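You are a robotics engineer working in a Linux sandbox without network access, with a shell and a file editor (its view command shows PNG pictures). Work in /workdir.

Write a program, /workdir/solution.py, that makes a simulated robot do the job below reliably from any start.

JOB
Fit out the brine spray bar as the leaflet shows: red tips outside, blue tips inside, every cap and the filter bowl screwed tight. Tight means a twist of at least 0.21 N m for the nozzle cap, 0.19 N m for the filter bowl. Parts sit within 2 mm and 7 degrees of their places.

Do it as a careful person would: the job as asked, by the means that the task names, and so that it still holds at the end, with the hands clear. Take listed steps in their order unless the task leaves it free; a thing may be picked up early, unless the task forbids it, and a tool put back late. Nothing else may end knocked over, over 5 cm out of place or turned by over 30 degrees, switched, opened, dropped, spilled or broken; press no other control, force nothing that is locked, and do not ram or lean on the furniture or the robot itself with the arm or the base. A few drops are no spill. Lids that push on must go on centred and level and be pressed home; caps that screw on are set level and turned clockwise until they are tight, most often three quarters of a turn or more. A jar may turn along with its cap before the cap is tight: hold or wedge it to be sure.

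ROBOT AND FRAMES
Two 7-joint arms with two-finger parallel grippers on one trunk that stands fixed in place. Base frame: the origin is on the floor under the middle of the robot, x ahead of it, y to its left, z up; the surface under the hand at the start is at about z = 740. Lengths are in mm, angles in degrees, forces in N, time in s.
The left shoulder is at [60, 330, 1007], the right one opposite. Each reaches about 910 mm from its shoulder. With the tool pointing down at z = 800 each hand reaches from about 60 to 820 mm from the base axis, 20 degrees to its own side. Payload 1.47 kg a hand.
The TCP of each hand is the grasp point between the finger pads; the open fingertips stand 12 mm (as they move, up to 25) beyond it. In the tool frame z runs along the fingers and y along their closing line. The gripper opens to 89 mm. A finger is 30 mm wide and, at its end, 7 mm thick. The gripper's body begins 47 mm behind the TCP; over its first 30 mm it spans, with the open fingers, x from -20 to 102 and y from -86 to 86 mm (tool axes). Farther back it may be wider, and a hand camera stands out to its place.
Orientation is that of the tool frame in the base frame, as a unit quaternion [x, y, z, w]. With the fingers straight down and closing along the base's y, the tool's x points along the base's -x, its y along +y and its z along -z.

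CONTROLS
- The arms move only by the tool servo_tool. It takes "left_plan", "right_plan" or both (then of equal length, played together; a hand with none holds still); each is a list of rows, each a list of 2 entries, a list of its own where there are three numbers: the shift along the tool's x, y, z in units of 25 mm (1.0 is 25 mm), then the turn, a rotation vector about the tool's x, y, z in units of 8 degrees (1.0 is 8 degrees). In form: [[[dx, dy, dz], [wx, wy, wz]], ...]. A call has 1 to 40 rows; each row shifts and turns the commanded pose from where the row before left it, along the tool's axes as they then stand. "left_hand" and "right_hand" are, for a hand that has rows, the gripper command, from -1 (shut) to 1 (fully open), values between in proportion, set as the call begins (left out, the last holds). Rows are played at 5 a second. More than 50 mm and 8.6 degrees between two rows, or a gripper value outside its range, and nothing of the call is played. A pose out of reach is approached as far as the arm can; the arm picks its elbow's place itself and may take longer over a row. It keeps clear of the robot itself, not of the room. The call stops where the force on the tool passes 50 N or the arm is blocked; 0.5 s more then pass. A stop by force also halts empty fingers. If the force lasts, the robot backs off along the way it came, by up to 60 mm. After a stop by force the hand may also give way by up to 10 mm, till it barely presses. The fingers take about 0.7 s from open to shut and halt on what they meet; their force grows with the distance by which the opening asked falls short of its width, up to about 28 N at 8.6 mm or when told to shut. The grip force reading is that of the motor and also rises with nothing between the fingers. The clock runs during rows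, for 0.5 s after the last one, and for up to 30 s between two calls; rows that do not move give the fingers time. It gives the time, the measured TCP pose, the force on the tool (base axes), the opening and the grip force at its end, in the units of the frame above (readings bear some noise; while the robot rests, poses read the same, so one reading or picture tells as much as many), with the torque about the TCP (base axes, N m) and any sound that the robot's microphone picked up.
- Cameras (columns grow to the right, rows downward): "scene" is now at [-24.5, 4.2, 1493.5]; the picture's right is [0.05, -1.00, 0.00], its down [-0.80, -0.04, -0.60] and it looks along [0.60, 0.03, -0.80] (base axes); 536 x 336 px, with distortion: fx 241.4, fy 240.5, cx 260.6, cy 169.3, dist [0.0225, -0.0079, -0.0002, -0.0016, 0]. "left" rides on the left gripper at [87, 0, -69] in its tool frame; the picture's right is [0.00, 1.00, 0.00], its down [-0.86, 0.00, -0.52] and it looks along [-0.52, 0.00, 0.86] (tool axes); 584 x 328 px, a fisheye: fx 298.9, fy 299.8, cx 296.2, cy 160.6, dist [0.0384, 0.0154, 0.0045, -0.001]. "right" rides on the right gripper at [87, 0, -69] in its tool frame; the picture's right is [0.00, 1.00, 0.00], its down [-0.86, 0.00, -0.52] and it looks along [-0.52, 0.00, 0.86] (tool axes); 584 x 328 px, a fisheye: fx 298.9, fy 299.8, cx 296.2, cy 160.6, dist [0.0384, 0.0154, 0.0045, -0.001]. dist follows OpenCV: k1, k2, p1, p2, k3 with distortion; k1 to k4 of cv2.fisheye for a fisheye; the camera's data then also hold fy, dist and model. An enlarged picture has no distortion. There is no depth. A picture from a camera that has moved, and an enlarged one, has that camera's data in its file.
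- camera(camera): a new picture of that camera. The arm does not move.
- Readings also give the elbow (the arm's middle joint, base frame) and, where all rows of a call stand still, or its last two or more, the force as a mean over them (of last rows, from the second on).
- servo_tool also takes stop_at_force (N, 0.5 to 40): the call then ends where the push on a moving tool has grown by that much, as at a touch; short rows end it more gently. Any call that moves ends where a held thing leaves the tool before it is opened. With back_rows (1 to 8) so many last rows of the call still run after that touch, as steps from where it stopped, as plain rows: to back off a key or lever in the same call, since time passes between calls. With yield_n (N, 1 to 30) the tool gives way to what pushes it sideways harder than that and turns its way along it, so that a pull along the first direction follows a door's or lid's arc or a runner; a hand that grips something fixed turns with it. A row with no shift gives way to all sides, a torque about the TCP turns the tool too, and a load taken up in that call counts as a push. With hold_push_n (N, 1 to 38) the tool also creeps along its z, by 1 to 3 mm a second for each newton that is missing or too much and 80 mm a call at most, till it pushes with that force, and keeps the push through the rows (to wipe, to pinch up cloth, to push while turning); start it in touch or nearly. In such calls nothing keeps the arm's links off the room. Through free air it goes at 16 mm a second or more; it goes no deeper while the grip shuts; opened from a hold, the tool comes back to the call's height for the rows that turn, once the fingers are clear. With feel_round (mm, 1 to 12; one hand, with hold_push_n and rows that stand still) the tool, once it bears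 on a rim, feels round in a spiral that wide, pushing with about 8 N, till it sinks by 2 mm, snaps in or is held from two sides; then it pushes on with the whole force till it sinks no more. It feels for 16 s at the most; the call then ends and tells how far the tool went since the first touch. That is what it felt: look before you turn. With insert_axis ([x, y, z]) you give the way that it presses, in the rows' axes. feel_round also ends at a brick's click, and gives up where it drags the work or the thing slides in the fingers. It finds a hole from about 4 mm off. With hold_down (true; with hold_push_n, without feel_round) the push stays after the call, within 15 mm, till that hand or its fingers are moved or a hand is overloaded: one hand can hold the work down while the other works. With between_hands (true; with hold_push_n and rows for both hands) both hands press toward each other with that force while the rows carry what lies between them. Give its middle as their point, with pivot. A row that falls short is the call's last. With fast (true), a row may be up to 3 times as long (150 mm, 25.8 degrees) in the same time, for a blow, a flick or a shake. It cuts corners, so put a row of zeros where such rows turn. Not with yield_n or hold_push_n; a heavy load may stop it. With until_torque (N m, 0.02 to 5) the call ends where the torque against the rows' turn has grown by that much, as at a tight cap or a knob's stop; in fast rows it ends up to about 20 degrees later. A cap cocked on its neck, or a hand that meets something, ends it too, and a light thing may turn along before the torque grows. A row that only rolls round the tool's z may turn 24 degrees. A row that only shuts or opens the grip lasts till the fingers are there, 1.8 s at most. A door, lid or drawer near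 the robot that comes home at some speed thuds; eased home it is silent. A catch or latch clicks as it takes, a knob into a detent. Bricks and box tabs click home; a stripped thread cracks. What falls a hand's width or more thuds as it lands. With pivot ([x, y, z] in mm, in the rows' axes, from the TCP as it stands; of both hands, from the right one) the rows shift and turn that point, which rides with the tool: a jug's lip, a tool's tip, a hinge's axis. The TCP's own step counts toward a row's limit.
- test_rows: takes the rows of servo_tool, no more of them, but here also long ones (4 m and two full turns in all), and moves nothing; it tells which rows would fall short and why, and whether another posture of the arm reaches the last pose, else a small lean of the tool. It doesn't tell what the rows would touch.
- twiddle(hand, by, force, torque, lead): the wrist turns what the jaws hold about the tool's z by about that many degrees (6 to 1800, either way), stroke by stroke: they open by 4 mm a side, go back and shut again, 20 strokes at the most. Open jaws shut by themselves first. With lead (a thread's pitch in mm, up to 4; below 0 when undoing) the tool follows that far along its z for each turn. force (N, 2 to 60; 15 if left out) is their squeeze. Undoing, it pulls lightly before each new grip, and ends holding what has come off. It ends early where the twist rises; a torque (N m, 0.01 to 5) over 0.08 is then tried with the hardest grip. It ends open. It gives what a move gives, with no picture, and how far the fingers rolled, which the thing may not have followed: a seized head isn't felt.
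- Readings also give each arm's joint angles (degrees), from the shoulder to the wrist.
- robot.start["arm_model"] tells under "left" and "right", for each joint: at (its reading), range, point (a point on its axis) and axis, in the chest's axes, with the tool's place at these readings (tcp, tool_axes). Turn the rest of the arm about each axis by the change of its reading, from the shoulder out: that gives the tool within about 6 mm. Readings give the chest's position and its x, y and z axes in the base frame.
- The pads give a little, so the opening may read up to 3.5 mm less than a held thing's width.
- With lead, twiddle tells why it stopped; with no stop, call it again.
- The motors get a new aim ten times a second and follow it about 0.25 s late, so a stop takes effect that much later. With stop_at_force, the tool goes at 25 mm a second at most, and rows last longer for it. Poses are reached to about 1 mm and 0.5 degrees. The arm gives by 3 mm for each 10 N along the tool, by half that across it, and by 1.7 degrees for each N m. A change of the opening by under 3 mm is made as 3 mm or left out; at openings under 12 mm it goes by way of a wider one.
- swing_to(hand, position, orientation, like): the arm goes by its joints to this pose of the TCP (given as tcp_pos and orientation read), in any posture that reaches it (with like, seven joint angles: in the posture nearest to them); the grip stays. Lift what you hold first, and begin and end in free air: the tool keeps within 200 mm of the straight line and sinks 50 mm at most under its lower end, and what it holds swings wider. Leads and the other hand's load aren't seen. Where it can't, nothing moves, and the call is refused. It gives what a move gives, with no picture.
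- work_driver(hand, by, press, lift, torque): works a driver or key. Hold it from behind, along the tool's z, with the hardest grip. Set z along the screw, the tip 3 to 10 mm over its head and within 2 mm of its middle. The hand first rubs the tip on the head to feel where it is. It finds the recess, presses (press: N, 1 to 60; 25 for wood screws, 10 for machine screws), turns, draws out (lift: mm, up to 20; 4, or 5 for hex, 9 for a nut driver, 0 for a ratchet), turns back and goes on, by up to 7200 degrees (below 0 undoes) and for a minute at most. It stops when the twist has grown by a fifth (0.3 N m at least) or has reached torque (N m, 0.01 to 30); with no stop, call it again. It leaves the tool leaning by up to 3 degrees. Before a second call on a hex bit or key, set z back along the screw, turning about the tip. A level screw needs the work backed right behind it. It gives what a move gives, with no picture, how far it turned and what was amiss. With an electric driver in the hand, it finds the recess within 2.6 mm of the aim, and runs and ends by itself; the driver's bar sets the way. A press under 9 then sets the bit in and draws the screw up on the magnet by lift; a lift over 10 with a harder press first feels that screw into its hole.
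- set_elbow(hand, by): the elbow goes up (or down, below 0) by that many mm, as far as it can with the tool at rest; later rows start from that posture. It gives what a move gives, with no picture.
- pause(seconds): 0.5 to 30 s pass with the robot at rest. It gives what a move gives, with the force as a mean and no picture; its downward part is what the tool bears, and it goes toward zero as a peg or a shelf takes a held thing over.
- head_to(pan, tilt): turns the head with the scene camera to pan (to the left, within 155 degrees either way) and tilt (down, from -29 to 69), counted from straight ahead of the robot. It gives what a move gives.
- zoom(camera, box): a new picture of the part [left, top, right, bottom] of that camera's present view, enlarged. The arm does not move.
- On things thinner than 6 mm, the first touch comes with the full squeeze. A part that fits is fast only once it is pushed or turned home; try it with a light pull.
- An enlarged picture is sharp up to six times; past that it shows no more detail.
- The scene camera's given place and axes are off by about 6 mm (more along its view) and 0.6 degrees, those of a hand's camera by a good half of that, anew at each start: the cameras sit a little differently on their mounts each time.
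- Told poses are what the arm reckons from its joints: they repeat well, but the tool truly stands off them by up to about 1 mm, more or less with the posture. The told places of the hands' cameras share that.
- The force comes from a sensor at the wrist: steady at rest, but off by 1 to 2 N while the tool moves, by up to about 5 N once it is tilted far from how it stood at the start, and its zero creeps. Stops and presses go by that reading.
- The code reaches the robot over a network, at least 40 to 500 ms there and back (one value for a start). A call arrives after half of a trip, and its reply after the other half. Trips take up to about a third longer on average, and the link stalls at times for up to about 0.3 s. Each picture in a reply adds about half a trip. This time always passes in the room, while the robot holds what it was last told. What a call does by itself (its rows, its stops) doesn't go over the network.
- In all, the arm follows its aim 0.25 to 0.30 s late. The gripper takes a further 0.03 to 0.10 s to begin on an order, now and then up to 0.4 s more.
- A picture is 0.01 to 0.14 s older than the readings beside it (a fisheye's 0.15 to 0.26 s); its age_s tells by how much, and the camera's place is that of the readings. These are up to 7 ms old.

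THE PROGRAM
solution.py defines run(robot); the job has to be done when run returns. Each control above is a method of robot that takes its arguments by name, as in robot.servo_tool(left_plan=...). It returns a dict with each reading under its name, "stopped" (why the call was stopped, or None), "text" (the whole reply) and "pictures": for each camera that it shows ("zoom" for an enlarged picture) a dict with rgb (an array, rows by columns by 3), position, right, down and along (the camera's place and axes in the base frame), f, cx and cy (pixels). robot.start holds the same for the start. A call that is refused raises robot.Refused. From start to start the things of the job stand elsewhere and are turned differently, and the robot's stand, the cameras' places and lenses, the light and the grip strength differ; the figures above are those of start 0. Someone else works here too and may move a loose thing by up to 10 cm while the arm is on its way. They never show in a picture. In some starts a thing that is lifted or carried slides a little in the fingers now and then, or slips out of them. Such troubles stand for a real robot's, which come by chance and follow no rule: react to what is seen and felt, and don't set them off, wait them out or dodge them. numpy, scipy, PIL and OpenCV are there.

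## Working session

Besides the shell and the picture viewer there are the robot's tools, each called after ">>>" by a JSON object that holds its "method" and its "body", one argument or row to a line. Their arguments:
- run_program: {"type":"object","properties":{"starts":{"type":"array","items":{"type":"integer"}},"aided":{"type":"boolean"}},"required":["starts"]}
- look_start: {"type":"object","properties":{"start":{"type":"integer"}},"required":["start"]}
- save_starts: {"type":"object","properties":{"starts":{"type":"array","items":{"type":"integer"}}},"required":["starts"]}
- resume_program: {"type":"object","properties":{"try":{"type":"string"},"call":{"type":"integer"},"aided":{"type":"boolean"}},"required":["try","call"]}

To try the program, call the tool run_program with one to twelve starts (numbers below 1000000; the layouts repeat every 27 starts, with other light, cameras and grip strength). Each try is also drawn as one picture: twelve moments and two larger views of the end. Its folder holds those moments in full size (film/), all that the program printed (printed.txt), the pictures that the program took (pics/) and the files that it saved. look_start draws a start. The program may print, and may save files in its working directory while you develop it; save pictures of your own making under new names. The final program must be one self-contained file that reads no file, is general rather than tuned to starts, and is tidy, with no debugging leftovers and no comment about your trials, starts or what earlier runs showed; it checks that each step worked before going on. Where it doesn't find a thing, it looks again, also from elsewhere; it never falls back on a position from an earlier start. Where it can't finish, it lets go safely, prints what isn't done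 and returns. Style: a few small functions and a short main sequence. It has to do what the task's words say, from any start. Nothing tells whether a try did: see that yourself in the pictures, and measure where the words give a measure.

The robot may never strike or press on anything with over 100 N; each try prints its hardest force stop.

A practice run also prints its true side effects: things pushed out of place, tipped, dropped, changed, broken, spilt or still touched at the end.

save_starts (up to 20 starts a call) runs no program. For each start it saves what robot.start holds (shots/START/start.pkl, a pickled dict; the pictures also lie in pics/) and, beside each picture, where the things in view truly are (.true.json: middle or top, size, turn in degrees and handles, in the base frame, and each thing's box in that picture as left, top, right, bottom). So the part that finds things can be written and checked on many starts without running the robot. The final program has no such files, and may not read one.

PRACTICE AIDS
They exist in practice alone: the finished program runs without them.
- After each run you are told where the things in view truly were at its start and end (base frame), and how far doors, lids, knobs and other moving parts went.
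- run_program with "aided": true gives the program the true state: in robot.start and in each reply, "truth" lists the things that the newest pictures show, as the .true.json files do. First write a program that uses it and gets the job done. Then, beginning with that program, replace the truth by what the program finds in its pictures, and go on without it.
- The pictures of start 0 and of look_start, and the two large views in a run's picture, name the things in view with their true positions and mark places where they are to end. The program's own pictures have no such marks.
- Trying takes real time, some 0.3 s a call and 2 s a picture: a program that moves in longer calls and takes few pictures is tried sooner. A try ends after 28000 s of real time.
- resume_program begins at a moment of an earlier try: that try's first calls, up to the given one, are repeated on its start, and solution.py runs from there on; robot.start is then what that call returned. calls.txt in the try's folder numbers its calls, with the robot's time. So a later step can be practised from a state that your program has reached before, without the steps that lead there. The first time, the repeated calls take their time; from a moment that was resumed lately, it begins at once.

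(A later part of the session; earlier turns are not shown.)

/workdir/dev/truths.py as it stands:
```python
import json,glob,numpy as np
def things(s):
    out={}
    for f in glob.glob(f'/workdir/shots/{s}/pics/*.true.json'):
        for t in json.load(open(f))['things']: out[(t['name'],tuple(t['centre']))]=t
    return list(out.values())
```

```bash
cd /workdir; cat dev/s3_hand.py dev/s4_plan.py
```

```text
# ---------------------------------------------------------------- the hands
# A pose is x, y, z, yaw, roll and lean. Without roll and lean the fingers point down; lean raises the camera.

HIGH = TABLE + 310   # the height at which a hand is over everything on the table
OPEN = 89.0


def tool_axes(pose):
    return Rotation.from_euler('ZXY', pose[3:] + [0, 0, 180], degrees=True).as_matrix()


def shifted(pose, shift):
    return np.append(pose[:3] + shift, pose[3:])


def fingertip(width):
    """How far the fingertips stand beyond the TCP."""
    return np.sqrt(55 ** 2 - (width / 2 - 9) ** 2) - 29.9


def hand_boxes(width):
    """The fingers, the gripper's body, the camera and the wrist, in the tool's axes."""
    tip, inner = fingertip(width), width / 2
    finger = (15, 7, 22, 0), (15, 14, 38, 20), (19, 22, 55, 36), (19, 38, 75, 50)
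    return ([(-x, x, side * inner, side * (inner + y), tip - top, tip - bottom)
             for x, y, top, bottom in finger for side in (-1, 1)]
            + [(-21, 21, -45, 45, -75, -47), (-40, 40, -52, 52, -160, -72), (-57, 104, -25, 25, -115, -73),
               (70, 104, -20, 20, -90, -47), (-45, 45, -45, 45, -290, -160)])


@lru_cache(maxsize=None)
def hand_points(width):
    """Points on the hand's surface, dense at the fingers."""
    clouds = []
    for number, box in enumerate(hand_boxes(width)):
        gap = 5 if number < 4 else 12 if number < 8 else 22
        lines = [np.linspace(a, b, int(abs(b - a) / gap) + 2) for a, b in zip(box[::2], box[1::2])]
        grid = np.stack(np.meshgrid(*lines), -1).reshape(-1, 3)
        clouds.append(grid[((grid == box[::2]) | (grid == box[1::2])).any(1)])
    return np.vstack(clouds)


def rows_along(poses):
    frames = [tool_axes(pose) for pose in poses]
    return [[((b - a)[:3] @ frame / 25).tolist(),
             (Rotation.from_matrix(frame.T @ after).as_rotvec(degrees=True) / 8).tolist()]
            for a, b, frame, after in zip(poses, poses[1:], frames, frames[1:])]


class Hand:
    def __init__(self, robot, side):
        start = robot.start
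        self.robot, self.side, self.sign = robot, side, 1 if side == 'left' else -1
        self.shoulder = start['chest position'] + start['arm_model'][side]['point'][0] @ np.array(start['chest axes'])
        self.mount, self.held, self.seats, self.parked = np.zeros(6), None, {}, False
        self.read(start)
        camera, axes = start['pictures'][side], tool_axes(self.pose)
        self.eye = (camera['position'] - self.pose[:3]) @ axes
        self.eye_axes = np.array([camera[name] for name in ('right', 'down', 'along')]) @ axes
        self.f, self.centre = camera['f'], np.array([camera['cx'], camera['cy']])
        self.size = np.array(camera['rgb'].shape[1::-1])

    def read(self, reply, aim=None):
        """Takes in the readings. The commanded pose is kept, since the arm stops a little short of it."""
        position = np.array(reply[self.side + '_tcp_pos'])
        angles = Rotation.from_quat(reply[self.side + '_orientation']).as_euler('ZXY', degrees=True) - [0, 0, 180]
        self.joints = reply[self.side + '_joint angles']
        near = np.array([self.azimuth(position) + 180 + self.sign * self.joints[6], 0, 0])
        self.pose = np.append(position, near + wrapped(angles - near))
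        play = np.repeat([0.8, 0.25], 3) * (not reply.get('stopped'))
        self.aim = self.pose if aim is None else np.clip(aim, self.pose - play, self.pose + play)
        self.width, self.twist = reply[self.side + '_width'], reply[self.side + '_torque'][2]

    def azimuth(self, point):
        return bearing(point[:3] - self.shoulder)

    def yaws(self, point, along):
        """The yaws that the wrist can take over a point, in steps from a direction."""
        return along + np.round(self.azimuth(point) - along, -1) + np.arange(20, 341, 10)

    def strain(self, pose):
        """Zero within easy reach, growing toward the arm's limits and infinite beyond them."""
        x, y, z = (pose[:3] - self.shoulder) @ tool_axes(pose) - [0, 0, 247]
        stretch, roll = np.hypot(np.hypot(x, y) - 76, z), abs(np.degrees(np.arctan2(y, x)))
        if not 130 < stretch < 646 or roll > 161:
            return np.inf
        return max(stretch - 605, 230 - stretch, 0) / 15 + max(roll - 130, 0) / 30

    def route(self, poses, step=45.0, turn=7.5):
        """Poses in even steps through the given ones, on arcs round the shoulder."""
        way = [poses[0]]
        for a, b in zip(poses, poses[1:]):
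            angles = self.azimuth(a), self.azimuth(b)
            radii = apart(a[:3], self.shoulder), apart(b[:3], self.shoulder)
            length = np.linalg.norm([np.radians(angles[1] - angles[0]) * max(radii), radii[1] - radii[0], (b - a)[2]])
            count = int(max(length / step, np.linalg.norm((b - a)[3:]) / turn)) + 1
            steps = np.linspace([*angles[:1], *radii[:1], *a[2:]], [*angles[1:], *radii[1:], *b[2:]], count + 1)
            way += [np.append((self.shoulder + heading(s[0]) * s[1])[:2], s[2:]) for s in steps[1:]]
        return way

    def can_follow(self, poses):
        rows = rows_along(self.route([self.aim, *poses], 200, 40))[:40]
        try:
            return 'hand would fall short' not in self.robot.test_rows(**{self.side + '_plan': rows})['text']
        except self.robot.Refused:
            return False

    def move(self, *poses, step=45.0, turn=7.5, rest=2, **options):
        """Goes through poses. Tells whether it was stopped."""
        way = self.route([self.aim, *poses], step, turn)
        rows = rows_along(way + [way[-1]] * rest)
        for first in range(0, len(rows), 40):
            reply = self.robot.servo_tool(**{self.side + '_plan': rows[first:first + 40]}, **options)
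            if reply['stopped']:
                break
        self.read(reply, way[-1])
        self.parked = False
        if self.held and self.width < 2 * min(piece[0] for piece in self.held.kind.pieces) - 4:
            name, self.held = self.held.kind.name, None
            raise Trouble(f'the {name} slipped out of the fingers')
        return bool(reply['stopped'])

    def go(self, *poses):
        """Goes through free air."""
        if self.move(*poses) or np.linalg.norm(self.pose - poses[-1]) > 10:
            raise Trouble(f'the {self.side} hand did not get to where it was sent')

    def feel(self, pose, step=5.0, force=4):
        """Goes gently toward a pose. Tells whether it touched something."""
        return self.move(pose, step=step, rest=0, stop_at_force=force)

    def settle(self, pose):
        """Comes down on a pose exactly. The joints move in notches, so the readings on the way are averaged."""
        for count in range(1, 5):
            if self.feel(shifted(pose, (4 - count) * UP)):
                return True
            self.aim = self.aim + (self.pose - self.aim) / count

    def raise_elbow(self):
        """Undoes the twist that the forearm gathers as the elbow sinks."""
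        if abs(self.joints[4]) > 30:
            self.read(self.robot.set_elbow(hand=self.side, by=200), self.aim)

    def grip(self, width):
        self.move(**{self.side + '_hand': 2 * min(width / OPEN, 1) - 1})

    def carried(self, pose):
        """The held part as it stands with the hand at a pose."""
        return self.held.moved(tool_axes(pose), pose[:3])

    def hold(self, part):
        axes = tool_axes(self.pose)
        self.held = part.moved(axes.T, -self.pose[:3] @ axes)

    def look(self, point=None, radius=None):
        """An enlarged picture of a radius round a point, or else a wide one."""
        axes, middle, half = tool_axes(self.pose), self.centre, 210
        if point is not None:
            x, y, z = self.eye_axes @ ((point - self.pose[:3]) @ axes - self.eye)
            middle = middle + self.f * np.arctan2(np.hypot(x, y), z) * unit(np.array([x, y]) + 1e-9)
            half = np.clip(self.f * np.arctan(radius / np.linalg.norm([x, y, z])), 50, 160)
            middle = np.clip(middle, half, self.size - half)
        box = np.clip([middle - half, middle + half], 0, self.size).astype(int).ravel().tolist()
        picture = self.robot.zoom(camera=self.side, box=box)['pictures']['zoom']
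        place = self.pose[:3] + self.eye_axes @ self.eye @ [picture[name] for name in ('right', 'down', 'along')]
        return View(dict(picture, position=place), self.mount, corners(hand_boxes(self.width)[:9]) @ axes.T + self.pose[:3])


# ---------------------------------------------------------------- what is where

def columns_of(things):
    return np.array([column for thing in things for column in thing.columns()]).reshape(-1, 7)


def gaps(columns, points):
    """The distance of each point from each column."""
    x, y, yaw, length, width, radius, top = columns.T
    dx, dy, (cos, sin, _) = points[:, :1] - x, points[:, 1:2] - y, heading(yaw).T
    level = np.hypot(np.maximum(abs(dx * cos + dy * sin) - length, 0), np.maximum(abs(dy * cos - dx * sin) - width, 0))
    return np.hypot(np.maximum(level - radius, 0), np.maximum(points[:, 2:] - top, 0))


def clearance(columns, points, enough=12.0):
    """The least distance of points from columns, as far as it is below enough."""
    nearby = columns[gaps(columns, raised(points.mean(0), TABLE)[None])[0] < apart(points, points.mean(0)).max() + enough]
    points = points[points[:, 2] < nearby[:, 6].max(initial=0) + enough]
    return gaps(nearby, points).min(initial=enough)


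class Bench:
    """The hands, and what is known of the things on the table."""

    def __init__(self, robot):
        self.robot, self.ahead = robot, robot.start['head pan, tilt'][0]
        self.hands = [Hand(robot, 'left'), Hand(robot, 'right')]
        self.bar = self.block = self.leaflet = None
        self.loose, self.fitted, self.views, self.surveys = [], [], [], 0

    def fixtures(self):
        return [thing for thing in (self.bar, self.block, self.leaflet) if thing]

    def columns(self, without=None):
        return columns_of(thing for thing in self.fixtures() + self.fitted + self.loose if thing is not without)

    def solids(self):
        held = [hand.carried(hand.pose) for hand in self.hands if hand.held]
        return ([box for thing in self.fixtures() for box in thing.world(corners(thing.boxes))]
                + [part.hull() for part in self.fitted + held])

    def seat(self, hand, place):
        """The point on the table under a place on the bar, as this hand reckons it."""
        nearest = min(hand.seats, key=lambda x: abs(x - place), default=None)
        if nearest is None:
            return self.bar.world([place, 0, 0])
        return hand.seats[nearest] + heading(self.bar.yaw) * (place - nearest)

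    def notice(self, view):
        """Brings the list of loose parts up to date with a view."""
        solids = self.solids()
        blind, table = view.cover([*solids, *view.hidden]), view.evidence('table')
        self.loose = [part for part in self.loose if not (
            shown(view, part, blind) > 0.6 and table[(paint(view, part) > 0) & ~blind].mean() > 0.3)]
        for part in detect(view, solids):
            same = [old for old in self.loose if gaps(columns_of([old]), raised(part.middle, TABLE)[None]).min() < 4]
            near = any(apart(part.middle, hand.shoulder) < 850 for hand in self.hands)
            if near and shown(view, part, blind) > (0.8 if same else 0.3):
                self.loose = [old for old in self.loose if old not in same] + [part]

    def way(self, hand, start, end):
        """Up, across and down: the lowest way between two poses that is clear of things and within reach."""
        points, columns = hand_points(round(hand.width)), self.columns()
        points = np.vstack([points, hand.held.hull()]) if hand.held else points

        def across(height, detour):
            ends = [shifted(pose, UP * max(TABLE + height - pose[2] - (points @ tool_axes(pose)[2]).min(), 0))
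                    for pose in (start, end)]
            inward = [shifted(pose, -detour * heading(self.leaflet.yaw + 90)) for pose in ends if detour]
            return [ends[0], *inward, ends[1]]

        def faults(poses):
            route = hand.route(poses, 20, 10)[1:-1]
            return (any(clearance(columns, points @ tool_axes(pose).T + pose[:3]) < 10 for pose in route),
                    any(hand.strain(pose) == np.inf for pose in route))

        ways = [across(*choice) for choice in product((115, 150), (0, 80, 160)) if self.leaflet] + [across(285, 0)]
        return next((way for way in ways if not any(faults(way))), None) or min(ways[::-1], key=faults)

    def make_way(self, hand):
        for other in self.hands:
            if other is not hand and not other.parked:
                self.park(other)

    def travel(self, hand, pose):
        """Takes a hand to high over a pose, with the other one out of its way."""
        self.make_way(hand)
        first, *others = self.way(hand, hand.aim, pose)
        if first[2] > hand.aim[2] + 1:
            hand.go(first)
        hand.go(*others)
        hand.raise_elbow()

    def park(self, hand):
        azimuth = self.ahead + 55 * hand.sign
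        place = raised(hand.shoulder + 330 * heading(azimuth), HIGH)
        yaw = azimuth + np.clip(hand.aim[3] - hand.azimuth(hand.aim), 60, 300)
        first, *others = self.way(hand, hand.aim, np.append(place, [yaw, 0, 0]))
        hand.move(first)
        hand.go(*others)
        hand.parked = True

    def free_spots(self):
        """Points on the table with room all round, the roomiest first."""
        spots = self.bar.world([(x, y, 0) for x in range(-200, 521, 20) for y in range(-240, 101, 20)])
        around = spots[:, None] + 55 * heading(np.arange(0, 360, 45))
        table = np.max([sample(view.evidence('table'), view.project(around)) for view in self.views], 0)
        columns = self.columns()
        room = (gaps(columns, spots) - 0.3 * (columns[:, 6] - TABLE).clip(0, 100)).min(1) * (table.min(1) > 0)
        return [(spots[i], room[i]) for i in np.argsort(-room) if room[i] > 22]


# ---------------------------------------------------------------- choosing a grasp

@dataclass
class Grasp:
    hand: Hand
    part: Part
    pose: np.ndarray
    widths: tuple   # open and shut
    held: Part      # the part in the tool's axes


@dataclass(eq=False)
class Goal:
    """Where a hand takes a part: to a place on the bar, or else to a spot on the table, at a tilt."""
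    spot: np.ndarray
    place: int = None
    tilt: float = 0.0


def cheapest_first(options, judge):
    """Options are pairs of a cost and a choice; judge gives a further cost and a result. Yields by the sum."""
    heap = []
    for number, (cost, choice) in enumerate(sorted(options, key=lambda option: option[0]) + [(np.inf, None)]):
        while heap and heap[0][0] <= cost:
            total, _, result = heapq.heappop(heap)
            yield total, result
        if cost < np.inf:
            further, result = judge(choice)
            if further < np.inf:
                heapq.heappush(heap, (cost + further, number, result))


def crowding(columns, pose, widths):
    """Zero for a hand with room, growing as it nears things, and infinite where it would touch them or the table."""
    points = np.vstack([hand_points(width) for width in widths]) @ tool_axes(pose).T + pose[:3]
    if points[:, 2].min() < TABLE + 0.9:
        return np.inf
    room = clearance(columns, points)
    return 14 / room - 14 / 12 if room > 0.4 else np.inf


def grasp_at(hand, part, yaw, slant, hold, offset, gap):
    """The grasp with a height of the part at an offset from the pads' middle, and a gap on either side."""
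    widths = round(part.kind.width(hold[0], 17 + int(abs(offset))) + 2 * gap), round(part.kind.width(hold[0]))
    pose = np.array([0, 0, 0, yaw, *slant], float)
    axes = tool_axes(pose)
    pose[:3] = part.at(hold[0]) - axes @ [offset, 0, fingertip(widths[1]) - hold[1]]
    return Grasp(hand, part, pose, widths, part.moved(axes.T, -pose[:3] @ axes))


def grasp_options(hand, part, along):
    """Ways to take a part, as a cost, a yaw, and the other arguments of grasp_at. A slant is a roll and a lean."""
    kind, yaws = part.kind, hand.yaws(part.middle, along)
    if part.tilt < 30:
        holds, slants = kind.holds, product([0], (0, 12, -12, 22, -22, 30, -30))
    elif part.tilt > 150:
        holds, slants = [(min(h, kind.length - h), depth) for h, depth in kind.holds], product([0], (0, 56, 62, -28, -34))
    else:
        holds, slants = kind.side_holds, product((0, 18, -18, 30, -30), (0, 20, -20, 52, 56, 60, 64, -30, -35, -40))
        yaws = yaws[0] + (bearing(part.axis) - yaws[0]) % 180 + np.array([0, 180])
    for yaw, slant, hold, offset, gap in product(yaws, slants, holds, (0, 6, -6, 9, -9, 12, -12, 13.5, -13.5), (6, 2.5)):
        cost = abs(slant[0]) / 4 + abs(slant[1]) / 12 * (part.tilt < 30) + abs(offset / 7) ** 3 + 2 * holds.index(hold)
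        yield cost + 1.5 * (gap < 6) + abs(yaw - hand.aim[3]) / 300 + 0.5 * hand.parked, yaw, (slant, hold, offset, gap)


def goal_options(bench, hand, kind, place):
    """Where a hand may take a part, each with its cost: its place, or a spot from which it is easier to fit."""
    def strain(hand, point):
        return hand.strain(np.array([*point[:2], TABLE + 110, hand.azimuth(point) + 180, 0, 0]))

    seat = bench.seat(hand, place or 0)
    fitter = min(bench.hands, key=lambda hand: strain(hand, seat))
    if place is not None and hand.seats:
        yield 0, Goal(seat, place)
    spots = sorted(((strain(hand, spot) + strain(fitter, spot) + 150 / room + apart(spot, seat) / 400, tuple(spot))
                    for spot, room in bench.free_spots()))
    for rank, (_, spot) in enumerate(spots[:9:4]):
        for cost, tilt in {(8, 0), (8 + kind.rights / 10, kind.rights), (20, 90 - kind.lying[1])}:
            yield cost + rank, Goal(np.array(spot), None, tilt)


def righting(held):
    """The lean of the hand at which a held part is upright."""
    return np.degrees(np.arctan2(held.axis[0], -held.axis[2]))


def setting(hand, held, widths, goal, columns):
    """The cost of the best pose that has a held part at a goal, and that pose."""
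    lean = righting(held)
    angles = np.degrees(np.arcsin(held.axis[1])) * (goal.tilt < 45), lean - np.copysign(goal.tilt, lean)
    if abs(angles[1]) > (66 if goal.place is None else 38) or goal.tilt > abs(lean) + 30:
        return np.inf, None
    part = held.moved(tool_axes(np.array([0, 0, 0, 0, *angles])), 0)
    base = raised(part.middle, part.hull()[:, 2].min()) if goal.place is None else part.at(-part.kind.seat)
    poses = [np.array([*goal.spot - spun(yaw * UP) @ base, yaw, *angles]) for yaw in hand.yaws(goal.spot, 0)[::2]]
    options = [(hand.strain(shifted(pose, 35 * UP)) + abs(pose[3] - hand.aim[3]) / 300, pose) for pose in poses]
    return next(cheapest_first(options, lambda pose: (crowding(columns, pose, widths), pose)), (np.inf, None))


def choose_grasp(bench, part, place):
    """The best grasp and goal for getting a part to its place, or onto a free spot; None if there is none."""
    columns, settings = bench.columns(without=part), {}

    def judge(choice):
        hand, yaw, style, goal = choice
        key = style, goal, part.tilt > 30 and heading(yaw) @ part.axis > 0
        if settings.get(key, (0,))[0] == np.inf:
            return np.inf, None
        grasp = grasp_at(hand, part, yaw, *style)
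        cost = hand.strain(shifted(grasp.pose, 110 * UP))
        if cost < np.inf:
            if key not in settings:
                settings[key] = setting(hand, grasp.held, grasp.widths, goal, columns)
            cost += settings[key][0]
        if cost < np.inf:
            sight = np.linspace(part.middle + UP * 5, grasp.pose[:3] + tool_axes(grasp.pose) @ hand.eye, 20)[2:]
            cost += crowding(columns, grasp.pose, grasp.widths) + 3 * (clearance(columns, sight) < 2)
        return cost, (grasp, goal, settings.get(key, (0, None))[1])

    options = [(cost + further, (hand, yaw, style, goal)) for hand in bench.hands if hand.mount.any()
               for (cost, yaw, style), (further, goal)
               in product(grasp_options(hand, part, bench.bar.yaw), goal_options(bench, hand, part.kind, place))]
    for _, (_, (grasp, goal, end)) in zip(range(25), cheapest_first(options, judge)):
        hand = grasp.hand
        bench.make_way(hand)
        if hand.can_follow([*bench.way(hand, hand.aim, grasp.pose), grasp.pose, *bench.way(hand, grasp.pose, end), end]):
            return grasp, goal
```

```bash
cd /workdir; cat dev/s5_job.py; cat dev/tail.py
```

```text
# ---------------------------------------------------------------- finding things

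def survey(bench, middle, yaw, number):
    """Wide views from four stations along a line; each number gives other viewpoints."""
    views = []
    for along in (-340, -115, 115, 340):
        point = middle + heading(yaw) * along * (1, 0.8, 1.2)[number % 3]
        hand = min(bench.hands, key=lambda hand: apart(hand.shoulder, point))
        azimuth = hand.azimuth(point)
        station = raised(hand.shoulder + heading(azimuth) * np.clip(apart(hand.shoulder, point), 300, 630), HIGH)
        bench.travel(hand, np.append(station, [azimuth + 180 + hand.sign * (90, 0, 140, -90)[number % 4], 0, 0]))
        hand.grip(0)
        views.append(hand.look())
    return views


def find_bar(bench):
    views = []
    for number, (distance, aside) in enumerate(((560, 0), (560, 25), (560, -25), (400, 0), (700, 0))):
        middle = raised(distance * heading(bench.ahead + aside), TABLE)
        views += survey(bench, middle, bench.ahead + aside - 90, number + 2)
        bench.bar = place_fixture(views, BAR, BAR_MARKS, middle, 600, np.arange(0, 360, 3))
        if bench.bar:
            return
    raise Trouble('the spray bar was not found')


def take_stock(bench, look=True):
    """Finds the leaflet, the block and the loose parts."""
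    middle = bench.bar.world([150, 0, 0])
    if look:
        bench.views = bench.views[-4:] + survey(bench, middle, bench.bar.yaw, bench.surveys)
        bench.surveys += 1
    views, across = bench.views[-4:], bearing(middle) - 90 + np.arange(-60, 61, 3)
    bench.leaflet = place_fixture(views, LEAFLET, LEAFLET_MARKS, middle, 450, across) or bench.leaflet
    bench.block = place_fixture(views, BLOCK, BLOCK_MARKS, middle, 450, np.arange(0, 180, 3)) or bench.block
    for view in views:
        bench.notice(view)


def sight_landmarks(bench, hand, marks):
    """Views landmarks from all sides and two heights."""
    sightings, count = [], max(3, 7 // len(marks))
    hand.grip(45)
    for number, mark in enumerate(marks):
        top, yaws = mark.at(mark.kind.length), hand.azimuth(mark.middle) + np.linspace(55, 305, count)
        for yaw in sorted(yaws, key=lambda yaw: abs(yaw - hand.aim[3])):
            aside, height = ((0, 36), (40, 80), (0, 36), (0, 36), (-40, 80))[len(sightings) % 5]
            pose = np.append(top + UP * height + heading(yaw + 90) * aside, [yaw, 0, 0])
            if hand.strain(pose) + crowding(bench.columns(), pose, (45,)) < 8:
                bench.travel(hand, pose)
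                hand.feel(pose)
                view = hand.look(top, 32)
                found = find_landmark(view, mark)
                if found.score > 0.6:
                    sightings.append((view, number, found, mark.middle[2]))
    return sightings


def calibrate(bench, hand):
    """Finds how a hand's camera sits, and where the nozzles in its reach are. Failing those, it looks at a part."""
    def in_reach(point):
        return apart(point, hand.shoulder) < 710

    places = [x for x in NOZZLES if in_reach(bench.bar.world([x, 0, 0]))]
    parts = sorted((p for p in bench.loose if p.tilt < 1 and p.kind.rights and in_reach(p.middle)),
                   key=lambda part: apart(part.middle, hand.shoulder))
    marks = [Part(BORE, bench.bar.world([x, 0, RIM]), UP) for x in places] or parts[:1]
    if marks:
        found = adjust(hand.mount, sight_landmarks(bench, hand, marks), len(marks))
        hand.seats = {x: raised(point, TABLE) for x, point in zip(places, found)}


def get_ready(bench):
    find_bar(bench)
    for _ in range(3):
        take_stock(bench)
        if bench.leaflet and bench.block:
            break
    for hand in bench.hands[::-1]:
        calibrate(bench, hand)
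    places, points = zip(*[seat for hand in bench.hands for seat in hand.seats.items()])
    direction, origin = np.polyfit(places, points, 1)
    bench.bar, bench.loose = Fixture(BAR, origin, bearing(direction)), []
    take_stock(bench, look=False)


def look_at(bench, hand, pose, part):
    """Looks at a part again from over a pose."""
    bench.travel(hand, np.append(pose[:4], [0, np.clip(pose[5], -15, 25)]))
    bench.notice(hand.look(part.middle, 115))
    near = [other for other in bench.loose if other.kind is part.kind and apart(other.middle, part.middle) < 15 + part.kind.radius]
    if not near:
        raise Trouble(f'the {part.kind.name} is no longer where it was')
    return min(near, key=lambda other: apart(other.middle, part.middle))


# ---------------------------------------------------------------- handling parts

def lift(hand):
    """Draws the held part straight up. What is caught is let go."""
    if hand.feel(shifted(hand.aim, 30 * UP), force=15):
        name = hand.held.kind.name
        let_go(hand, hand.width + 10)
        raise Trouble(f'the {name} is caught')


def let_go(hand, width):
    hand.held = None
    hand.grip(width)
    hand.move(shifted(hand.aim, 25 * UP), step=10)


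def take(bench, grasp):
    """Picks up a part, checking just before the fingers shut that it is between them."""
    hand, kind = grasp.hand, grasp.part.kind
    hand.grip(grasp.widths[0])
    bench.travel(hand, grasp.pose)
    bench.loose.remove(grasp.part)
    along_fingers = spun(grasp.pose[4] * heading(grasp.pose[3])) @ UP
    if any(hand.feel(shifted(grasp.pose, height * along_fingers)) for height in (40, 4)):
        raise Trouble(f'the fingers met something on the way to the {kind.name}')
    view = hand.look(grasp.part.middle, 15 + kind.length * 0.6)
    part = refine(view, grasp.part, (2, 2, 0.1), (0.2, 0.2, 5), spans=(4, 2, 1, 0.5))
    if part.score < 0.6 and likeness(view, part, view.evidence(kind.colour)) < 0.2:
        raise Trouble(f'the {kind.name} is not between the fingers')
    by_size = refine(view, part, (1, 1, 1), (0.1, 0.1, 0.1), spans=(0.8, 0.5))
    if by_size.score > 0.85 and part.tilt < 1 and kind is not BOWL:
        hand.mount[:3] += (part.middle - by_size.middle) @ view.frame()[1]
    hand.settle(shifted(grasp.pose, part.middle - grasp.part.middle))
    hand.grip(0)
    if not grasp.widths[1] - 3.5 < hand.width < 2 * kind.radius + 2:
        let_go(hand, grasp.widths[0])
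        raise Trouble(f'the fingers did not shut on the {kind.name}')
    hand.hold(part)
    hand.held.middle[1], hand.held.axis = 0, unit(hand.held.axis * [1, 0, 1])
    columns, hull = bench.columns(), hand.carried(hand.pose).hull()
    escapes = [distance * direction for distance in (0, 3, 6, 10) for direction in heading(np.arange(0, 360, 30))]
    escape = max(escapes, key=lambda shift: min(clearance(columns, hull + shift), 2))
    hand.feel(shifted(hand.aim, escape + 2 * UP), 2)
    lift(hand)


def examine_load(hand):
    """Measures how the part sits in the fingers. It may have slid along them or swung between them."""
    axes, part = tool_axes(hand.pose), hand.carried(hand.pose)
    view = hand.look(part.middle, 15 + part.kind.length * 0.6)
    found = refine(view, part, (1, 1, 0.05), (1, 0.1, 0.1), axes)
    if found.score < 0.75 or np.linalg.norm(found.middle - part.middle) > 1.2:
        fits = [refine(view, part, (1.5, 0.5, 4), (1, sway, 1), axes, spans=(8, 4, 2, 1, 0.5, 0.5)[skip:])
                for sway in (0.5, 20) for skip in (0, 2)]
        found = max(fits, key=lambda fit: fit.score - 0.1 * (fit.axis @ part.axis < 0.999))
    if found.score > 0.55:
        hand.hold(found)


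def hover(bench, hand, widths, goal):
    """Carries the held part to over a goal. Gives the pose that has it there."""
    for last in (False, True):
        cost, pose = setting(hand, hand.held, widths, goal, bench.columns())
        if cost == np.inf:
            raise Trouble(f'there is no room to set the {hand.held.kind.name} down')
        bench.travel(hand, pose)
        if last:
            return pose
        examine_load(hand)


def set_down(bench, hand, widths, goal):
    """Puts the held part on the table."""
    pose = hover(bench, hand, widths, goal)
    bench.notice(hand.look(goal.spot, 115))
    if gaps(bench.columns(), goal.spot[None]).min() < 22:
        raise Trouble(f'something is in the way of the {hand.held.kind.name}')
    if not hand.feel(shifted(pose, 6 * UP)):
        hand.feel(shifted(pose, -4 * UP), 1.5)
    part = hand.carried(hand.pose)
    let_go(hand, widths[0])
    bench.loose.append(part)
    look_at(bench, hand, pose, part)


def put_away(bench, hand):
    """Lowers whatever a hand still holds onto a free spot, as upright as it can."""
    width, lean, columns = round(hand.width) + 12, np.clip(righting(hand.held), -30, 30), bench.columns()
    poses = [np.array([*spot + 35 * UP, yaw, 0, lean])
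             for spot, _ in bench.free_spots()[:60] for yaw in hand.yaws(spot, 0)[::6]]
    pose = min(poses, key=lambda pose: hand.strain(pose) + crowding(columns, pose, (width,)))
    bench.travel(hand, pose)
    hand.feel(shifted(pose, -12 * UP), 2.5)
    let_go(hand, width)


def insert(bench, hand, widths, goal):
    """Puts the held part into its place on the bar, feeling round for it if it catches."""
    kind = hand.held.kind
    for _ in range(3):
        pose = hover(bench, hand, widths, goal)
        over, deep_enough = shifted(pose, UP * (kind.mouth + 3 - kind.seat)), pose[2] + (kind.mouth - kind.seat) / 2
        if not (hand.feel(shifted(over, 4 * UP)) or hand.settle(over)):
            if hand.feel(shifted(pose, -2 * UP), 1.5, 6) and (kind is not BOWL or hand.pose[2] > pose[2] + 1.2):
                hand.move(hold_push_n=8, feel_round=3, insert_axis=list(-tool_axes(hand.pose)[2]))
            if hand.pose[2] < deep_enough:
                return let_go(hand, widths[0])
        lift(hand)
    raise Trouble(f'the {kind.name} does not go into its place')


def inspect(bench, hand, kind, place, height):
    """Checks that a part sits in its place with its foot at a height, from a second side if need be."""
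    expected, lowest = standing(kind, bench.seat(hand, place) + UP * height), 0 if kind.pitch else TABLE + kind.mouth - 1
    for last in (False, True):
        view = hand.look(expected.middle, 20 + kind.length * 0.6)
        found = refine(view, expected, (0.4, 0.4, 3), (4, 4, 4), lowest=lowest)
        if found.score > 0.5 and found.tilt < 5.5 and abs(found.middle[2] - expected.middle[2]) < 1.5 + kind.pitch:
            return
        if not last:
            yaw = min(hand.azimuth(expected.middle) + np.array([120, 240]), key=lambda yaw: -abs(yaw - hand.aim[3]))
            bench.travel(hand, np.append(expected.at(kind.length + 35), [yaw, 0, 0]))
    found = refine(view, expected, (2, 2, 4), (12, 12, 12), spans=(8, 4, 2, 1, 0.5, 0.5), lowest=lowest)
    if found.score > 0.5 and not any(apart(part.middle, found.middle) < 10 for part in bench.fitted if part.kind is kind):
        bench.loose.append(found)
    raise Trouble(f'the {kind.name} does not sit in its place')


def screw(bench, kind, place):
    """Turns a cap or the bowl clockwise, stroke by stroke, until it is tight."""
    def grasp(hand, wrist, turned):
        part = standing(kind, bench.seat(hand, place) + UP * max(kind.seat - kind.pitch * turned / 360, kind.home))
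        return grasp_at(hand, part, hand.azimuth(part.middle) + wrist, (0, 0), kind.screw_hold, 0, 5)

    def stroke(start, end, turned, turn, limit):
        """Turns the wrist with the fingers shut, until the twist reaches a limit at most. Gives the twist."""
        hand.go(grasp(hand, start, turned).pose)
        zero = hand.twist
        hand.grip(0)
        stopped = hand.move(grasp(hand, end, turned + start - end).pose, turn=turn, rest=0, until_torque=limit)
        twist = limit if stopped else hand.twist - zero
        hand.grip(first.widths[0])
        return twist

    hand = min(bench.hands, key=lambda hand: hand.strain(grasp(hand, 180, 0).pose) + 2 * hand.parked + 9 * (not hand.seats))
    first = grasp(hand, 310, 0)
    hand.grip(first.widths[0])
    bench.travel(hand, first.pose)
    if hand.feel(first.pose):
        raise Trouble(f'the fingers met something on the way to the {kind.name}')
    for turned in range(0, 2600, 260):
        if stroke(310, 50, turned, 7.5, 0.17) >= 0.17 and all(stroke(200, 160, turned + 130, 3, 0.33) > 0.225 for _ in range(2)):
            hand.move(shifted(hand.aim, 32 * UP), step=10)
            inspect(bench, hand, kind, place, kind.home)
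            return True
    raise Trouble(f'the {kind.name} does not get tight')


# ---------------------------------------------------------------- the job

# The bowl is stood up on the table (no place) before the screen is fitted, which would be in the way of that.
STEPS = ([(STRAINER, x) for x in NOZZLES] + [(RED_TIP, x) for x in NOZZLES[::3]] + [(BLUE_TIP, x) for x in NOZZLES[1:3]]
         + [(CAP, x) for x in NOZZLES] + [(BOWL, None), (SCREEN, HEAD), (BOWL, HEAD)])


def choose_move(bench, parts, place):
    """The grasp and goal for the first of some parts that can be taken, or else for a neighbour that is in the way."""
    neighbours = [other for other in bench.loose if any(0 < apart(other.middle, part.middle) < 70 for part in parts)]
    for part, target in [(part, place) for part in parts] + [(other, None) for other in neighbours]:
        move = choose_grasp(bench, part, target)
        if move:
            return move
    raise Trouble(f'no way was found to take the {parts[0].kind.name}')


def advance(bench, kind, place):
    """Takes a part of a kind one move nearer to its place. Tells whether it is there."""
    parts = sorted((part for part in bench.loose if part.kind is kind),
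                   key=lambda part: (not part.aloft, part.score < 0.6, part.middle @ heading(bench.bar.yaw)))
    if not parts:
        raise Trouble(f'no {kind.name} was found')
    if place is None and parts[0].tilt < 1:
        return True
    grasp, goal = choose_move(bench, parts, place)
    if not grasp.part.aloft:
        grasp.hand.grip(grasp.widths[0] + 20)
        part = look_at(bench, grasp.hand, grasp.pose, grasp.part)
        grasp, goal = choose_move(bench, [part], place if part.kind is kind else None)
    take(bench, grasp)
    if goal.place is None:
        return set_down(bench, grasp.hand, grasp.widths, goal)
    insert(bench, grasp.hand, grasp.widths, goal)
    inspect(bench, grasp.hand, kind, place, kind.home if kind is STRAINER else kind.seat)
    return True


def persist(bench, step, *arguments):
    """Repeats a step until it tells that it is done. After a mishap the hands are emptied and the table is viewed anew."""
    mishap = None
    for _ in range(12):
        try:
            if mishap:
                for hand in bench.hands:
                    if hand.held:
                        put_away(bench, hand)
                if bench.bar:
                    take_stock(bench)
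            mishap = None
            if step(bench, *arguments):
                return
        except (Trouble, bench.robot.Refused) as trouble:
            print(f'Trying again: {trouble}.')
            mishap = trouble
    raise Trouble(mishap or 'the part does not come to rest as it is put down')


def fit(bench, kind, place):
    persist(bench, advance, kind, place)
    if place is not None:
        bench.fitted.append(standing(kind, bench.bar.world([place, 0, kind.home])))
        if kind.pitch:
            persist(bench, screw, kind, place)


def clear_hands(bench):
    for hand in bench.hands:
        try:
            if hand.held:
                put_away(bench, hand)
            bench.park(hand)
        except (Trouble, bench.robot.Refused) as trouble:
            print(f'The {hand.side} hand is not clear: {trouble}.')


def run(robot):
    bench, done = Bench(robot), 0
    try:
        get_ready(bench)
        for done, (kind, place) in enumerate(STEPS):
            fit(bench, kind, place)
    except (Trouble, robot.Refused) as trouble:
        print(f'Stopped: {trouble}. Not done:', ', '.join(kind.name for kind, place in STEPS[done:] if place is not None))
    clear_hands(bench)

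# ======== development tracing
import functools, pickle, time, traceback, sys
np.set_printoptions(suppress=True, linewidth=250, precision=1)
_out = None; _depth = [0]; _state = dict(calls=0, time=0, pic=None)
def _fmt(x):
    if isinstance(x, Part): return f'<{x.kind.name} {x.middle.round(2).tolist()} t{x.tilt:.1f} b{bearing(x.axis):.0f} s{x.score:.2f}>'
    if isinstance(x, Kind): return x.name
    if isinstance(x, Hand): return x.side
    if isinstance(x, Grasp): return f'G[{x.hand.side} {x.pose} rel{x.pose[3]-x.hand.azimuth(x.pose):.0f} {x.widths} held{x.held.middle}]'
    if isinstance(x, Goal): return f'Goal[{x.spot[:2]} {x.place} {x.tilt}]'
    if isinstance(x, Fixture): return f'F[{x.origin[:2]} {x.yaw:.1f}]'
    if isinstance(x, View): return f'V{getattr(x, "n", "")}'
    if isinstance(x, Bench): return ''
    if isinstance(x, (list, tuple)): return '(' + ', '.join(_fmt(y) for y in x) + ')' if len(x) < 16 else f'[{len(x)}]'
    if isinstance(x, np.ndarray): return str(x) if x.size < 13 else 'arr'
    if isinstance(x, (float, np.floating)): return f'{x:.2f}'
    return str(x)
def note(*a):
    _out.write(f'{_state["calls"]:4d} {_state["time"]:6.0f} ' + '  ' * _depth[0] + ' '.join(str(x) for x in a) + '\n'); _out.flush()
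def _trace(name, args=True, head=False, after=None, owner=None, only=None):
    f = getattr(owner, name) if owner else globals()[name]
    @functools.wraps(f)
    def g(*a, **k):
        if only and sys._getframe(1).f_code.co_name not in only: return f(*a, **k)
        s = name + ' ' + (' '.join(_fmt(x) for x in (a if args is True else [a[i] for i in args or ()])))
        if head: note('>', s); _depth[0] += 1
        t = time.process_time()
        try: r = f(*a, **k)
        except Exception as e:
            _depth[0] -= head; note('!', name, repr(e)); raise
        _depth[0] -= head
        if not head or r is not None or after: note('<' + name if head else s, '->', _fmt(r), after(a) if after else '', f'({time.process_time()-t:.1f}s)' if time.process_time() - t > 1 and not head else '')
        return r
    setattr(owner, name, g) if owner else globals().__setitem__(name, g)
class _Robot:
    def __init__(s, r): s.r, s.start, s.Refused = r, r.start, r.Refused
    def __getattr__(s, n):
        def call(**k):
            _state['calls'] += 1
            r = getattr(s.r, n)(**k); _state['time'] = r.get('time_s', _state['time']); _state['last'] = r
            if n == 'test_rows' and 'fall short' in r['text']: note('test_rows:', r['text'][:200].replace('\n', ' '))
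            snd = [l for l in r['text'].split('\n') if 'sound' in l.lower() or 'microphone' in l.lower()]
            if 'feel_round' in k: note('  ROUND', ' '.join(l for l in r['text'].split('\n') if not l.startswith(('left', 'right', 'time', 'chest', 'head')))[:300], r.get('left_tcp_pos' if 'left_plan' in k else 'right_tcp_pos'))
            elif r.get('stopped') or snd: note('  stopped:', (r.get('stopped') or '')[8:75], snd or '')
            return r
        return call
_vi = View.__init__
def _view_init(s, *a, **k):
    _vi(s, *a, **k); s.n = _state['calls']; _views[s.n] = (s.mount.copy(), np.array(s.hidden))
View.__init__ = _view_init; _views = {}
def _hs(a):
    h = a[0]; r = _state['last']
    return f'at {h.pose} w{h.width} F{r.get(h.side+"_force")} Tz{h.twist} q{r.get(h.side+"_joint angles")[4:]} e{r.get(h.side+"_elbow")[2]:.0f}'
for n in 'fit get_ready take insert set_down screw calibrate take_stock find_bar look_at put_away'.split():
    if n in globals(): _trace(n, head=True, after=(lambda a: f'{a[1].mount.round(2).tolist()} {a[1].seats}') if n == 'calibrate' else (lambda a: '\n      '.join([''] + [_fmt(p) for p in a[0].loose])) if n == 'take_stock' else None)
_trace('choose_grasp', (1, 2)); _trace('inspect', (1, 2, 3, 4)); _trace('place_fixture', ()); _trace('find_landmark', (0,)); _trace('detect', (0,))
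_trace('refine', (0, 1), only=('take', 'examine_load', 'inspect')); _trace('likeness', (), only=('take',)); _trace('examine_load', (), after=lambda a: _fmt(a[0].held) + str(a[0].held.axis.round(3).tolist()))
_trace('feel', (1,), owner=Hand, after=_hs, only=('insert', 'set_down', 'screw')); _trace('grip', (1,), owner=Hand, after=lambda a: f'w{a[0].width} gf{_state["last"][a[0].side+"_grip_force"]}', only=('take',))
_trace('settle', (1,), owner=Hand, after=_hs); _trace('move', (), owner=Hand, after=_hs, only=('stroke',))
_go = Hand.go
def _go2(s, *p):
    a = s.aim
    try: _go(s, *p)
    except Trouble: note('GO from', a, 'to', p[-1], _hs([s]), _state['last']['text'][:300].replace('\n', ' ')); raise
Hand.go = _go2
_re = Hand.raise_elbow
def _re2(s):
    n = _state['calls']; b = _hs([s]).split(' q')[1]; _re(s)
    if _state['calls'] > n: note('elbow', b, '->', _hs([s]))
Hand.raise_elbow = _re2
_run, _bi = run, Bench.__init__
def _bench_init(s, r): _bi(s, r); _state['bench'] = s
Bench.__init__ = _bench_init
_print = print
def print(*a): note('PRINT', *a); _print(_state['calls'], ' '.join(map(str, a)).replace('Trying again: the', '').replace('Trying again:', '')[:60])
def dump(name):
    b = _state['bench']; d = dict(b.__dict__, robot=None, hands=[dict(h.__dict__, robot=None) for h in b.hands], views=[v.n for v in b.views])
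    def plain(x):
        if isinstance(x, Part): return ('Part', x.kind.name, x.middle, x.axis)
        if isinstance(x, Fixture): return ('Fixture', x.boxes, x.origin, x.yaw)
        if isinstance(x, list): return [plain(y) for y in x]
        if isinstance(x, dict): return {k: plain(v) for k, v in x.items()}
        return x
    _dumps[_state['calls']] = plain(d); pickle.dump((_dumps, _views), open('state.pkl', 'wb'))
_dumps = {}
_fit = fit
def fit(*a): dump(0); return _fit(*a)
def run(robot):
    global _out
    _out = open('log.txt', 'w')
    try: (globals().get('experiment') or _run)(_Robot(robot))
    except Exception: note(traceback.format_exc()); _print(traceback.format_exc()[-130:])
    if "bench" in _state: dump(0)
```

```bash
cd /workdir; cat dev/lg; cat dev/lib.py; cat dev/t8.py; cat dev/x6.py; cat dev/ed.py; ls; ls tries 2>/dev/null | tail -20
```

```text
#!/bin/bash
# lg run from to [exclude regex]
awk -v a=$2 -v b=$3 '$1>=a && $1<=b && $1 ~ /^[0-9]+$/' runs/$1/log.txt | grep -Ev "${4:-zzzz}" | sed 's/  */ /g; s/\[ /[/g' | cut -c1-${W:-190}
import sys,pickle,glob,json,time
sys.path.insert(0,'/workdir'); sys.path.insert(0,'/workdir/dev')
from montage import montage
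for _f in sorted(glob.glob('/workdir/dev/s[0-9]_*.py')): exec(compile(open(_f).read(),_f,'exec'))
np.set_printoptions(suppress=True,linewidth=200,precision=2)
def bgr(v,g=.7): return (255*(v.rgb[:,:,::-1]/255)**g).astype(np.uint8).copy()
def draw_part(im,v,p,col=(255,0,255)):
    pts,n=outline(v,p)
    for u in v.project(pts): cv2.circle(im,tuple(np.rint(u*16).astype(int)),14,col,-1,cv2.LINE_AA,4)
def draw_fix(im,v,f,col=(0,0,255)):
    for c in f.world(corners(f.boxes)):
        u=(np.clip(v.project(c),-3000,3000)*16).astype(np.int32); cv2.polylines(im,[cv2.convexHull(u)],True,col,1,cv2.LINE_AA,4)
def load_pic(png):
    p=json.load(open(png[:-4]+'.json')); p['rgb']=cv2.imread(png)[:,:,::-1].copy(); return p
def zooms(run):
    log=pickle.load(open(run+'/log.pkl','rb'))
    return [dict(r['pictures']['zoom'],tag=r.get('tag'),rd=r.get('readings'),truth=r.get('truth')) for n,k,r in log if n=='zoom']
_x3=np.load('/workdir/dev/x3.npy')[6:].reshape(8,6)
_g=[(2.92,-.04,-.65),(4.07,.2,-1.63),(1.47,-.24,-.27),(1.49,-.05,-.79),(1.46,.35,-.97),(2.11,.91,-.74),(3.77,.1,-1.5),(2.88,.17,-.67)]
MOUNT={}
for _i,_k in enumerate([(s,h) for s in(0,7,11,5) for h in('left','right')]):
    MOUNT[_k]=_x3[_i].copy(); MOUNT[_k][:3]+=np.array(_g[_i])@np.array([[0,-.856,-.517],[1,0,0],[0,-.517,.856]])
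NAMES={'tip strainer':STRAINER,'red spray tip':RED_TIP,'blue spray tip':BLUE_TIP,'nozzle cap':CAP,'filter screen':SCREEN,'filter bowl':BOWL}
KN={k.name:k for k in KINDS}
def unplain(x):
    if isinstance(x,tuple) and x and isinstance(x[0],str) and x[0]=='Part': return Part(KN[x[1]],x[2],x[3])
    if isinstance(x,tuple) and x and isinstance(x[0],str) and x[0]=='Fixture': return Fixture(BAR if len(x[1])>15 else BLOCK if len(x[1])==1 else LEAFLET,*x[2:])
    if isinstance(x,list): return [unplain(y) for y in x]
    if isinstance(x,dict): return {k:unplain(v) for k,v in x.items()}
    return x
class Run:
    def __init__(s,name):
        s.dir=sorted(glob.glob(f'/workdir/runs/{name}'))[-1]; s.start=int(s.dir.split('start')[1]); d,s.vs=pickle.load(open(s.dir+'/state.pkl','rb')); s.dumps={k:unplain(v) for k,v in d.items()}; s.last=s.dumps[max(s.dumps)]
    def state(s,n): return s.dumps[max([k for k in s.dumps if k<=n] or [min(s.dumps)])]
    def view(s,n,final=True):
        p=load_pic(sorted(glob.glob(f'{s.dir}/pics/*_zoom.png'),key=lambda f:int(f.split('/')[-1].split('_')[0]))[sorted(s.vs).index(n)]); m,hid=s.vs[n]
        if final and not m.any():
            calls=open(s.dir+'/log.txt').read(); side=0 if np.linalg.norm(np.array(p['position'][:2])-[60,330])<np.linalg.norm(np.array(p['position'][:2])-[60,-330]) else 1
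            m=s.last['hands'][side]['mount']
        v=View(p,m,hid); v.n=n; return v
    def solids(s,n):
        b=s.state(n); return [box for t in (b['bar'],b['block'],b['leaflet']) if t for box in t.world(corners(t.boxes))]+[p.hull() for p in b['fitted']]
import sys; sys.path.insert(0,'dev')
from lib import *
from truths import things
class FV:
    def evidence(s,c): return np.ones((4,4),np.float32)
    def project(s,p): return np.ones(p.shape[:-1]+(2,))
class FR:
    Refused=KeyError
    def __init__(s,n): s.start=pickle.load(open(f'/workdir/shots/{n}/start.pkl','rb'))
    def test_rows(s,**k): return {'text':''}
def bench_of(n):
    b=Bench(FR(n)); T=things(n)+[dict(name='strainer block',centre=[0,0,0],yaw=0)]; blk=[t for t in T if t['name']=='strainer block'][0]; yaw=blk['yaw']; c=raised(blk['centre'],TABLE)
    if heading(yaw+90)@c<0: yaw+=180
    b.block=Fixture(BLOCK,c,yaw); b.bar=Fixture(BAR,c+110*heading(yaw+90),yaw); b.leaflet=Fixture(LEAFLET,b.bar.world([140,135+60*(n in (13,16)),0]),yaw); b.views=[FV()]
    for t in T:
        if t['name'] in NAMES:
            k=NAMES[t['name']]; tl=np.radians(t['tilt']); b.loose.append(Part(k,np.array(t['centre']),heading(t['yaw']+BOWL_TURN)*np.sin(tl)+UP*np.cos(tl)))
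    for h in b.hands:
        h.mount[:]=.01; h.seats={x:b.bar.world([x,0,0]) for x in NOZZLES if apart(b.bar.world([x,0,0]),h.shoulder)<710}; h.parked=True
    b.park=lambda h: setattr(h,'parked',True)
    return b
BOWL_TURN=0
if __name__=='__main__':
  for n in map(int,sys.argv[1:]):
    b=bench_of(n)
    if not b.block.origin[0]: print(n,'no block'); continue
    out=[]; t0=time.time()
    for kind,place in STEPS:
        ps=[p for p in b.loose if p.kind is kind]
        if not ps: continue
        part=min(ps,key=lambda p:p.middle@heading(b.bar.yaw)); s=kind.name[:2]
        for _ in range(4):
            if place is None and part.tilt<1: break
            try: g,goal=choose_grasp(b,part,place)
            except TypeError:
                s+='!NO'+str(((part.middle-b.bar.origin)@spun(b.bar.yaw*UP))[:2].round()); break
            if g.pose[4:].any() or abs(g.held.middle[0])>1: s+=f'(r{g.pose[4]:.0f}l{g.pose[5]:.0f},x{g.held.middle[0]:.0f})'
            if goal.place is not None: break
            pose=setting(g.hand,g.held,g.widths,goal,b.columns(without=part))[1]; b.loose.remove(part); part=g.held.moved(tool_axes(pose),pose[:3])
            if part.tilt<45: part=standing(kind,raised(part.at(0),TABLE))
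            b.loose.append(part); s+='>' if part.tilt<1 else '_'
        out.append(s)
        if place is not None: b.loose.remove(part); b.fitted.append(standing(kind,b.bar.world([place,0,kind.home])))
    print(n,' '.join(out),f'{time.time()-t0:.0f}s',flush=True)
# drop test: opens the fingers part of the way to the goal
_hover, _rng, _dropped = hover, None, set()
LEANS, DROP_STEPS = (0, 0, 25, 45), (1, 3, 4, 7, 9, 11, 12)
def hover(bench, hand, widths, goal):
    global _rng
    _rng = _rng or np.random.default_rng(int(abs(bench.bar.origin[1]) * 1000))
    step = len(bench.fitted)
    if step in DROP_STEPS and (step, hand.held.kind.name) not in _dropped:
        _dropped.add((step, hand.held.kind.name))
        cost, pose = setting(hand, hand.held, widths, goal, bench.columns())
        if pose is not None:
            way = bench.way(hand, hand.aim, pose); f = _rng.uniform(0.3, 0.97)
            mid = way[0] + f * (way[-1] - way[0]); mid[5] += _rng.choice(LEANS) * (hand.held.kind is not BOWL)
            if hand.strain(mid) == np.inf: mid[5] = way[0][5]
            bench.travel(hand, np.append(mid[:2], [800, *mid[3:]]))
            note('DROP', _fmt(hand.carried(hand.pose)), 'bar', ((hand.carried(hand.pose).middle - bench.bar.origin) @ spun(bench.bar.yaw * UP))[:2])
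            name, hand.held = hand.held.kind.name, None; hand.grip(hand.width + 12)
            bench.robot.pause(seconds=1)
            raise Trouble(f'drop {name}')
    return _hover(bench, hand, widths, goal)
def sub(f,a,b):
    f={'1':'dev/s1_shapes.py','2':'dev/s2_vision.py','3':'dev/s3_hand.py','4':'dev/s4_plan.py','5':'dev/s5_job.py','t':'dev/tail.py'}.get(f,f)
    s=open(f).read(); assert s.count(a)==1,(f,a,s.count(a)); open(f,'w').write(s.replace(a,b))
def between(f,a,b,new):
    f={'1':'dev/s1_shapes.py','2':'dev/s2_vision.py','3':'dev/s3_hand.py','4':'dev/s4_plan.py','5':'dev/s5_job.py','t':'dev/tail.py'}.get(f,f)
    s=open(f).read(); assert s.count(a)==1,(f,a,s.count(a)); i=s.index(a); j=s.index(b,i+len(a)) if b else len(s); open(f,'w').write(s[:i]+new+s[j:])
__pycache__
dev
montage.py
pics
runs
shots
solution.py
start0
v
```

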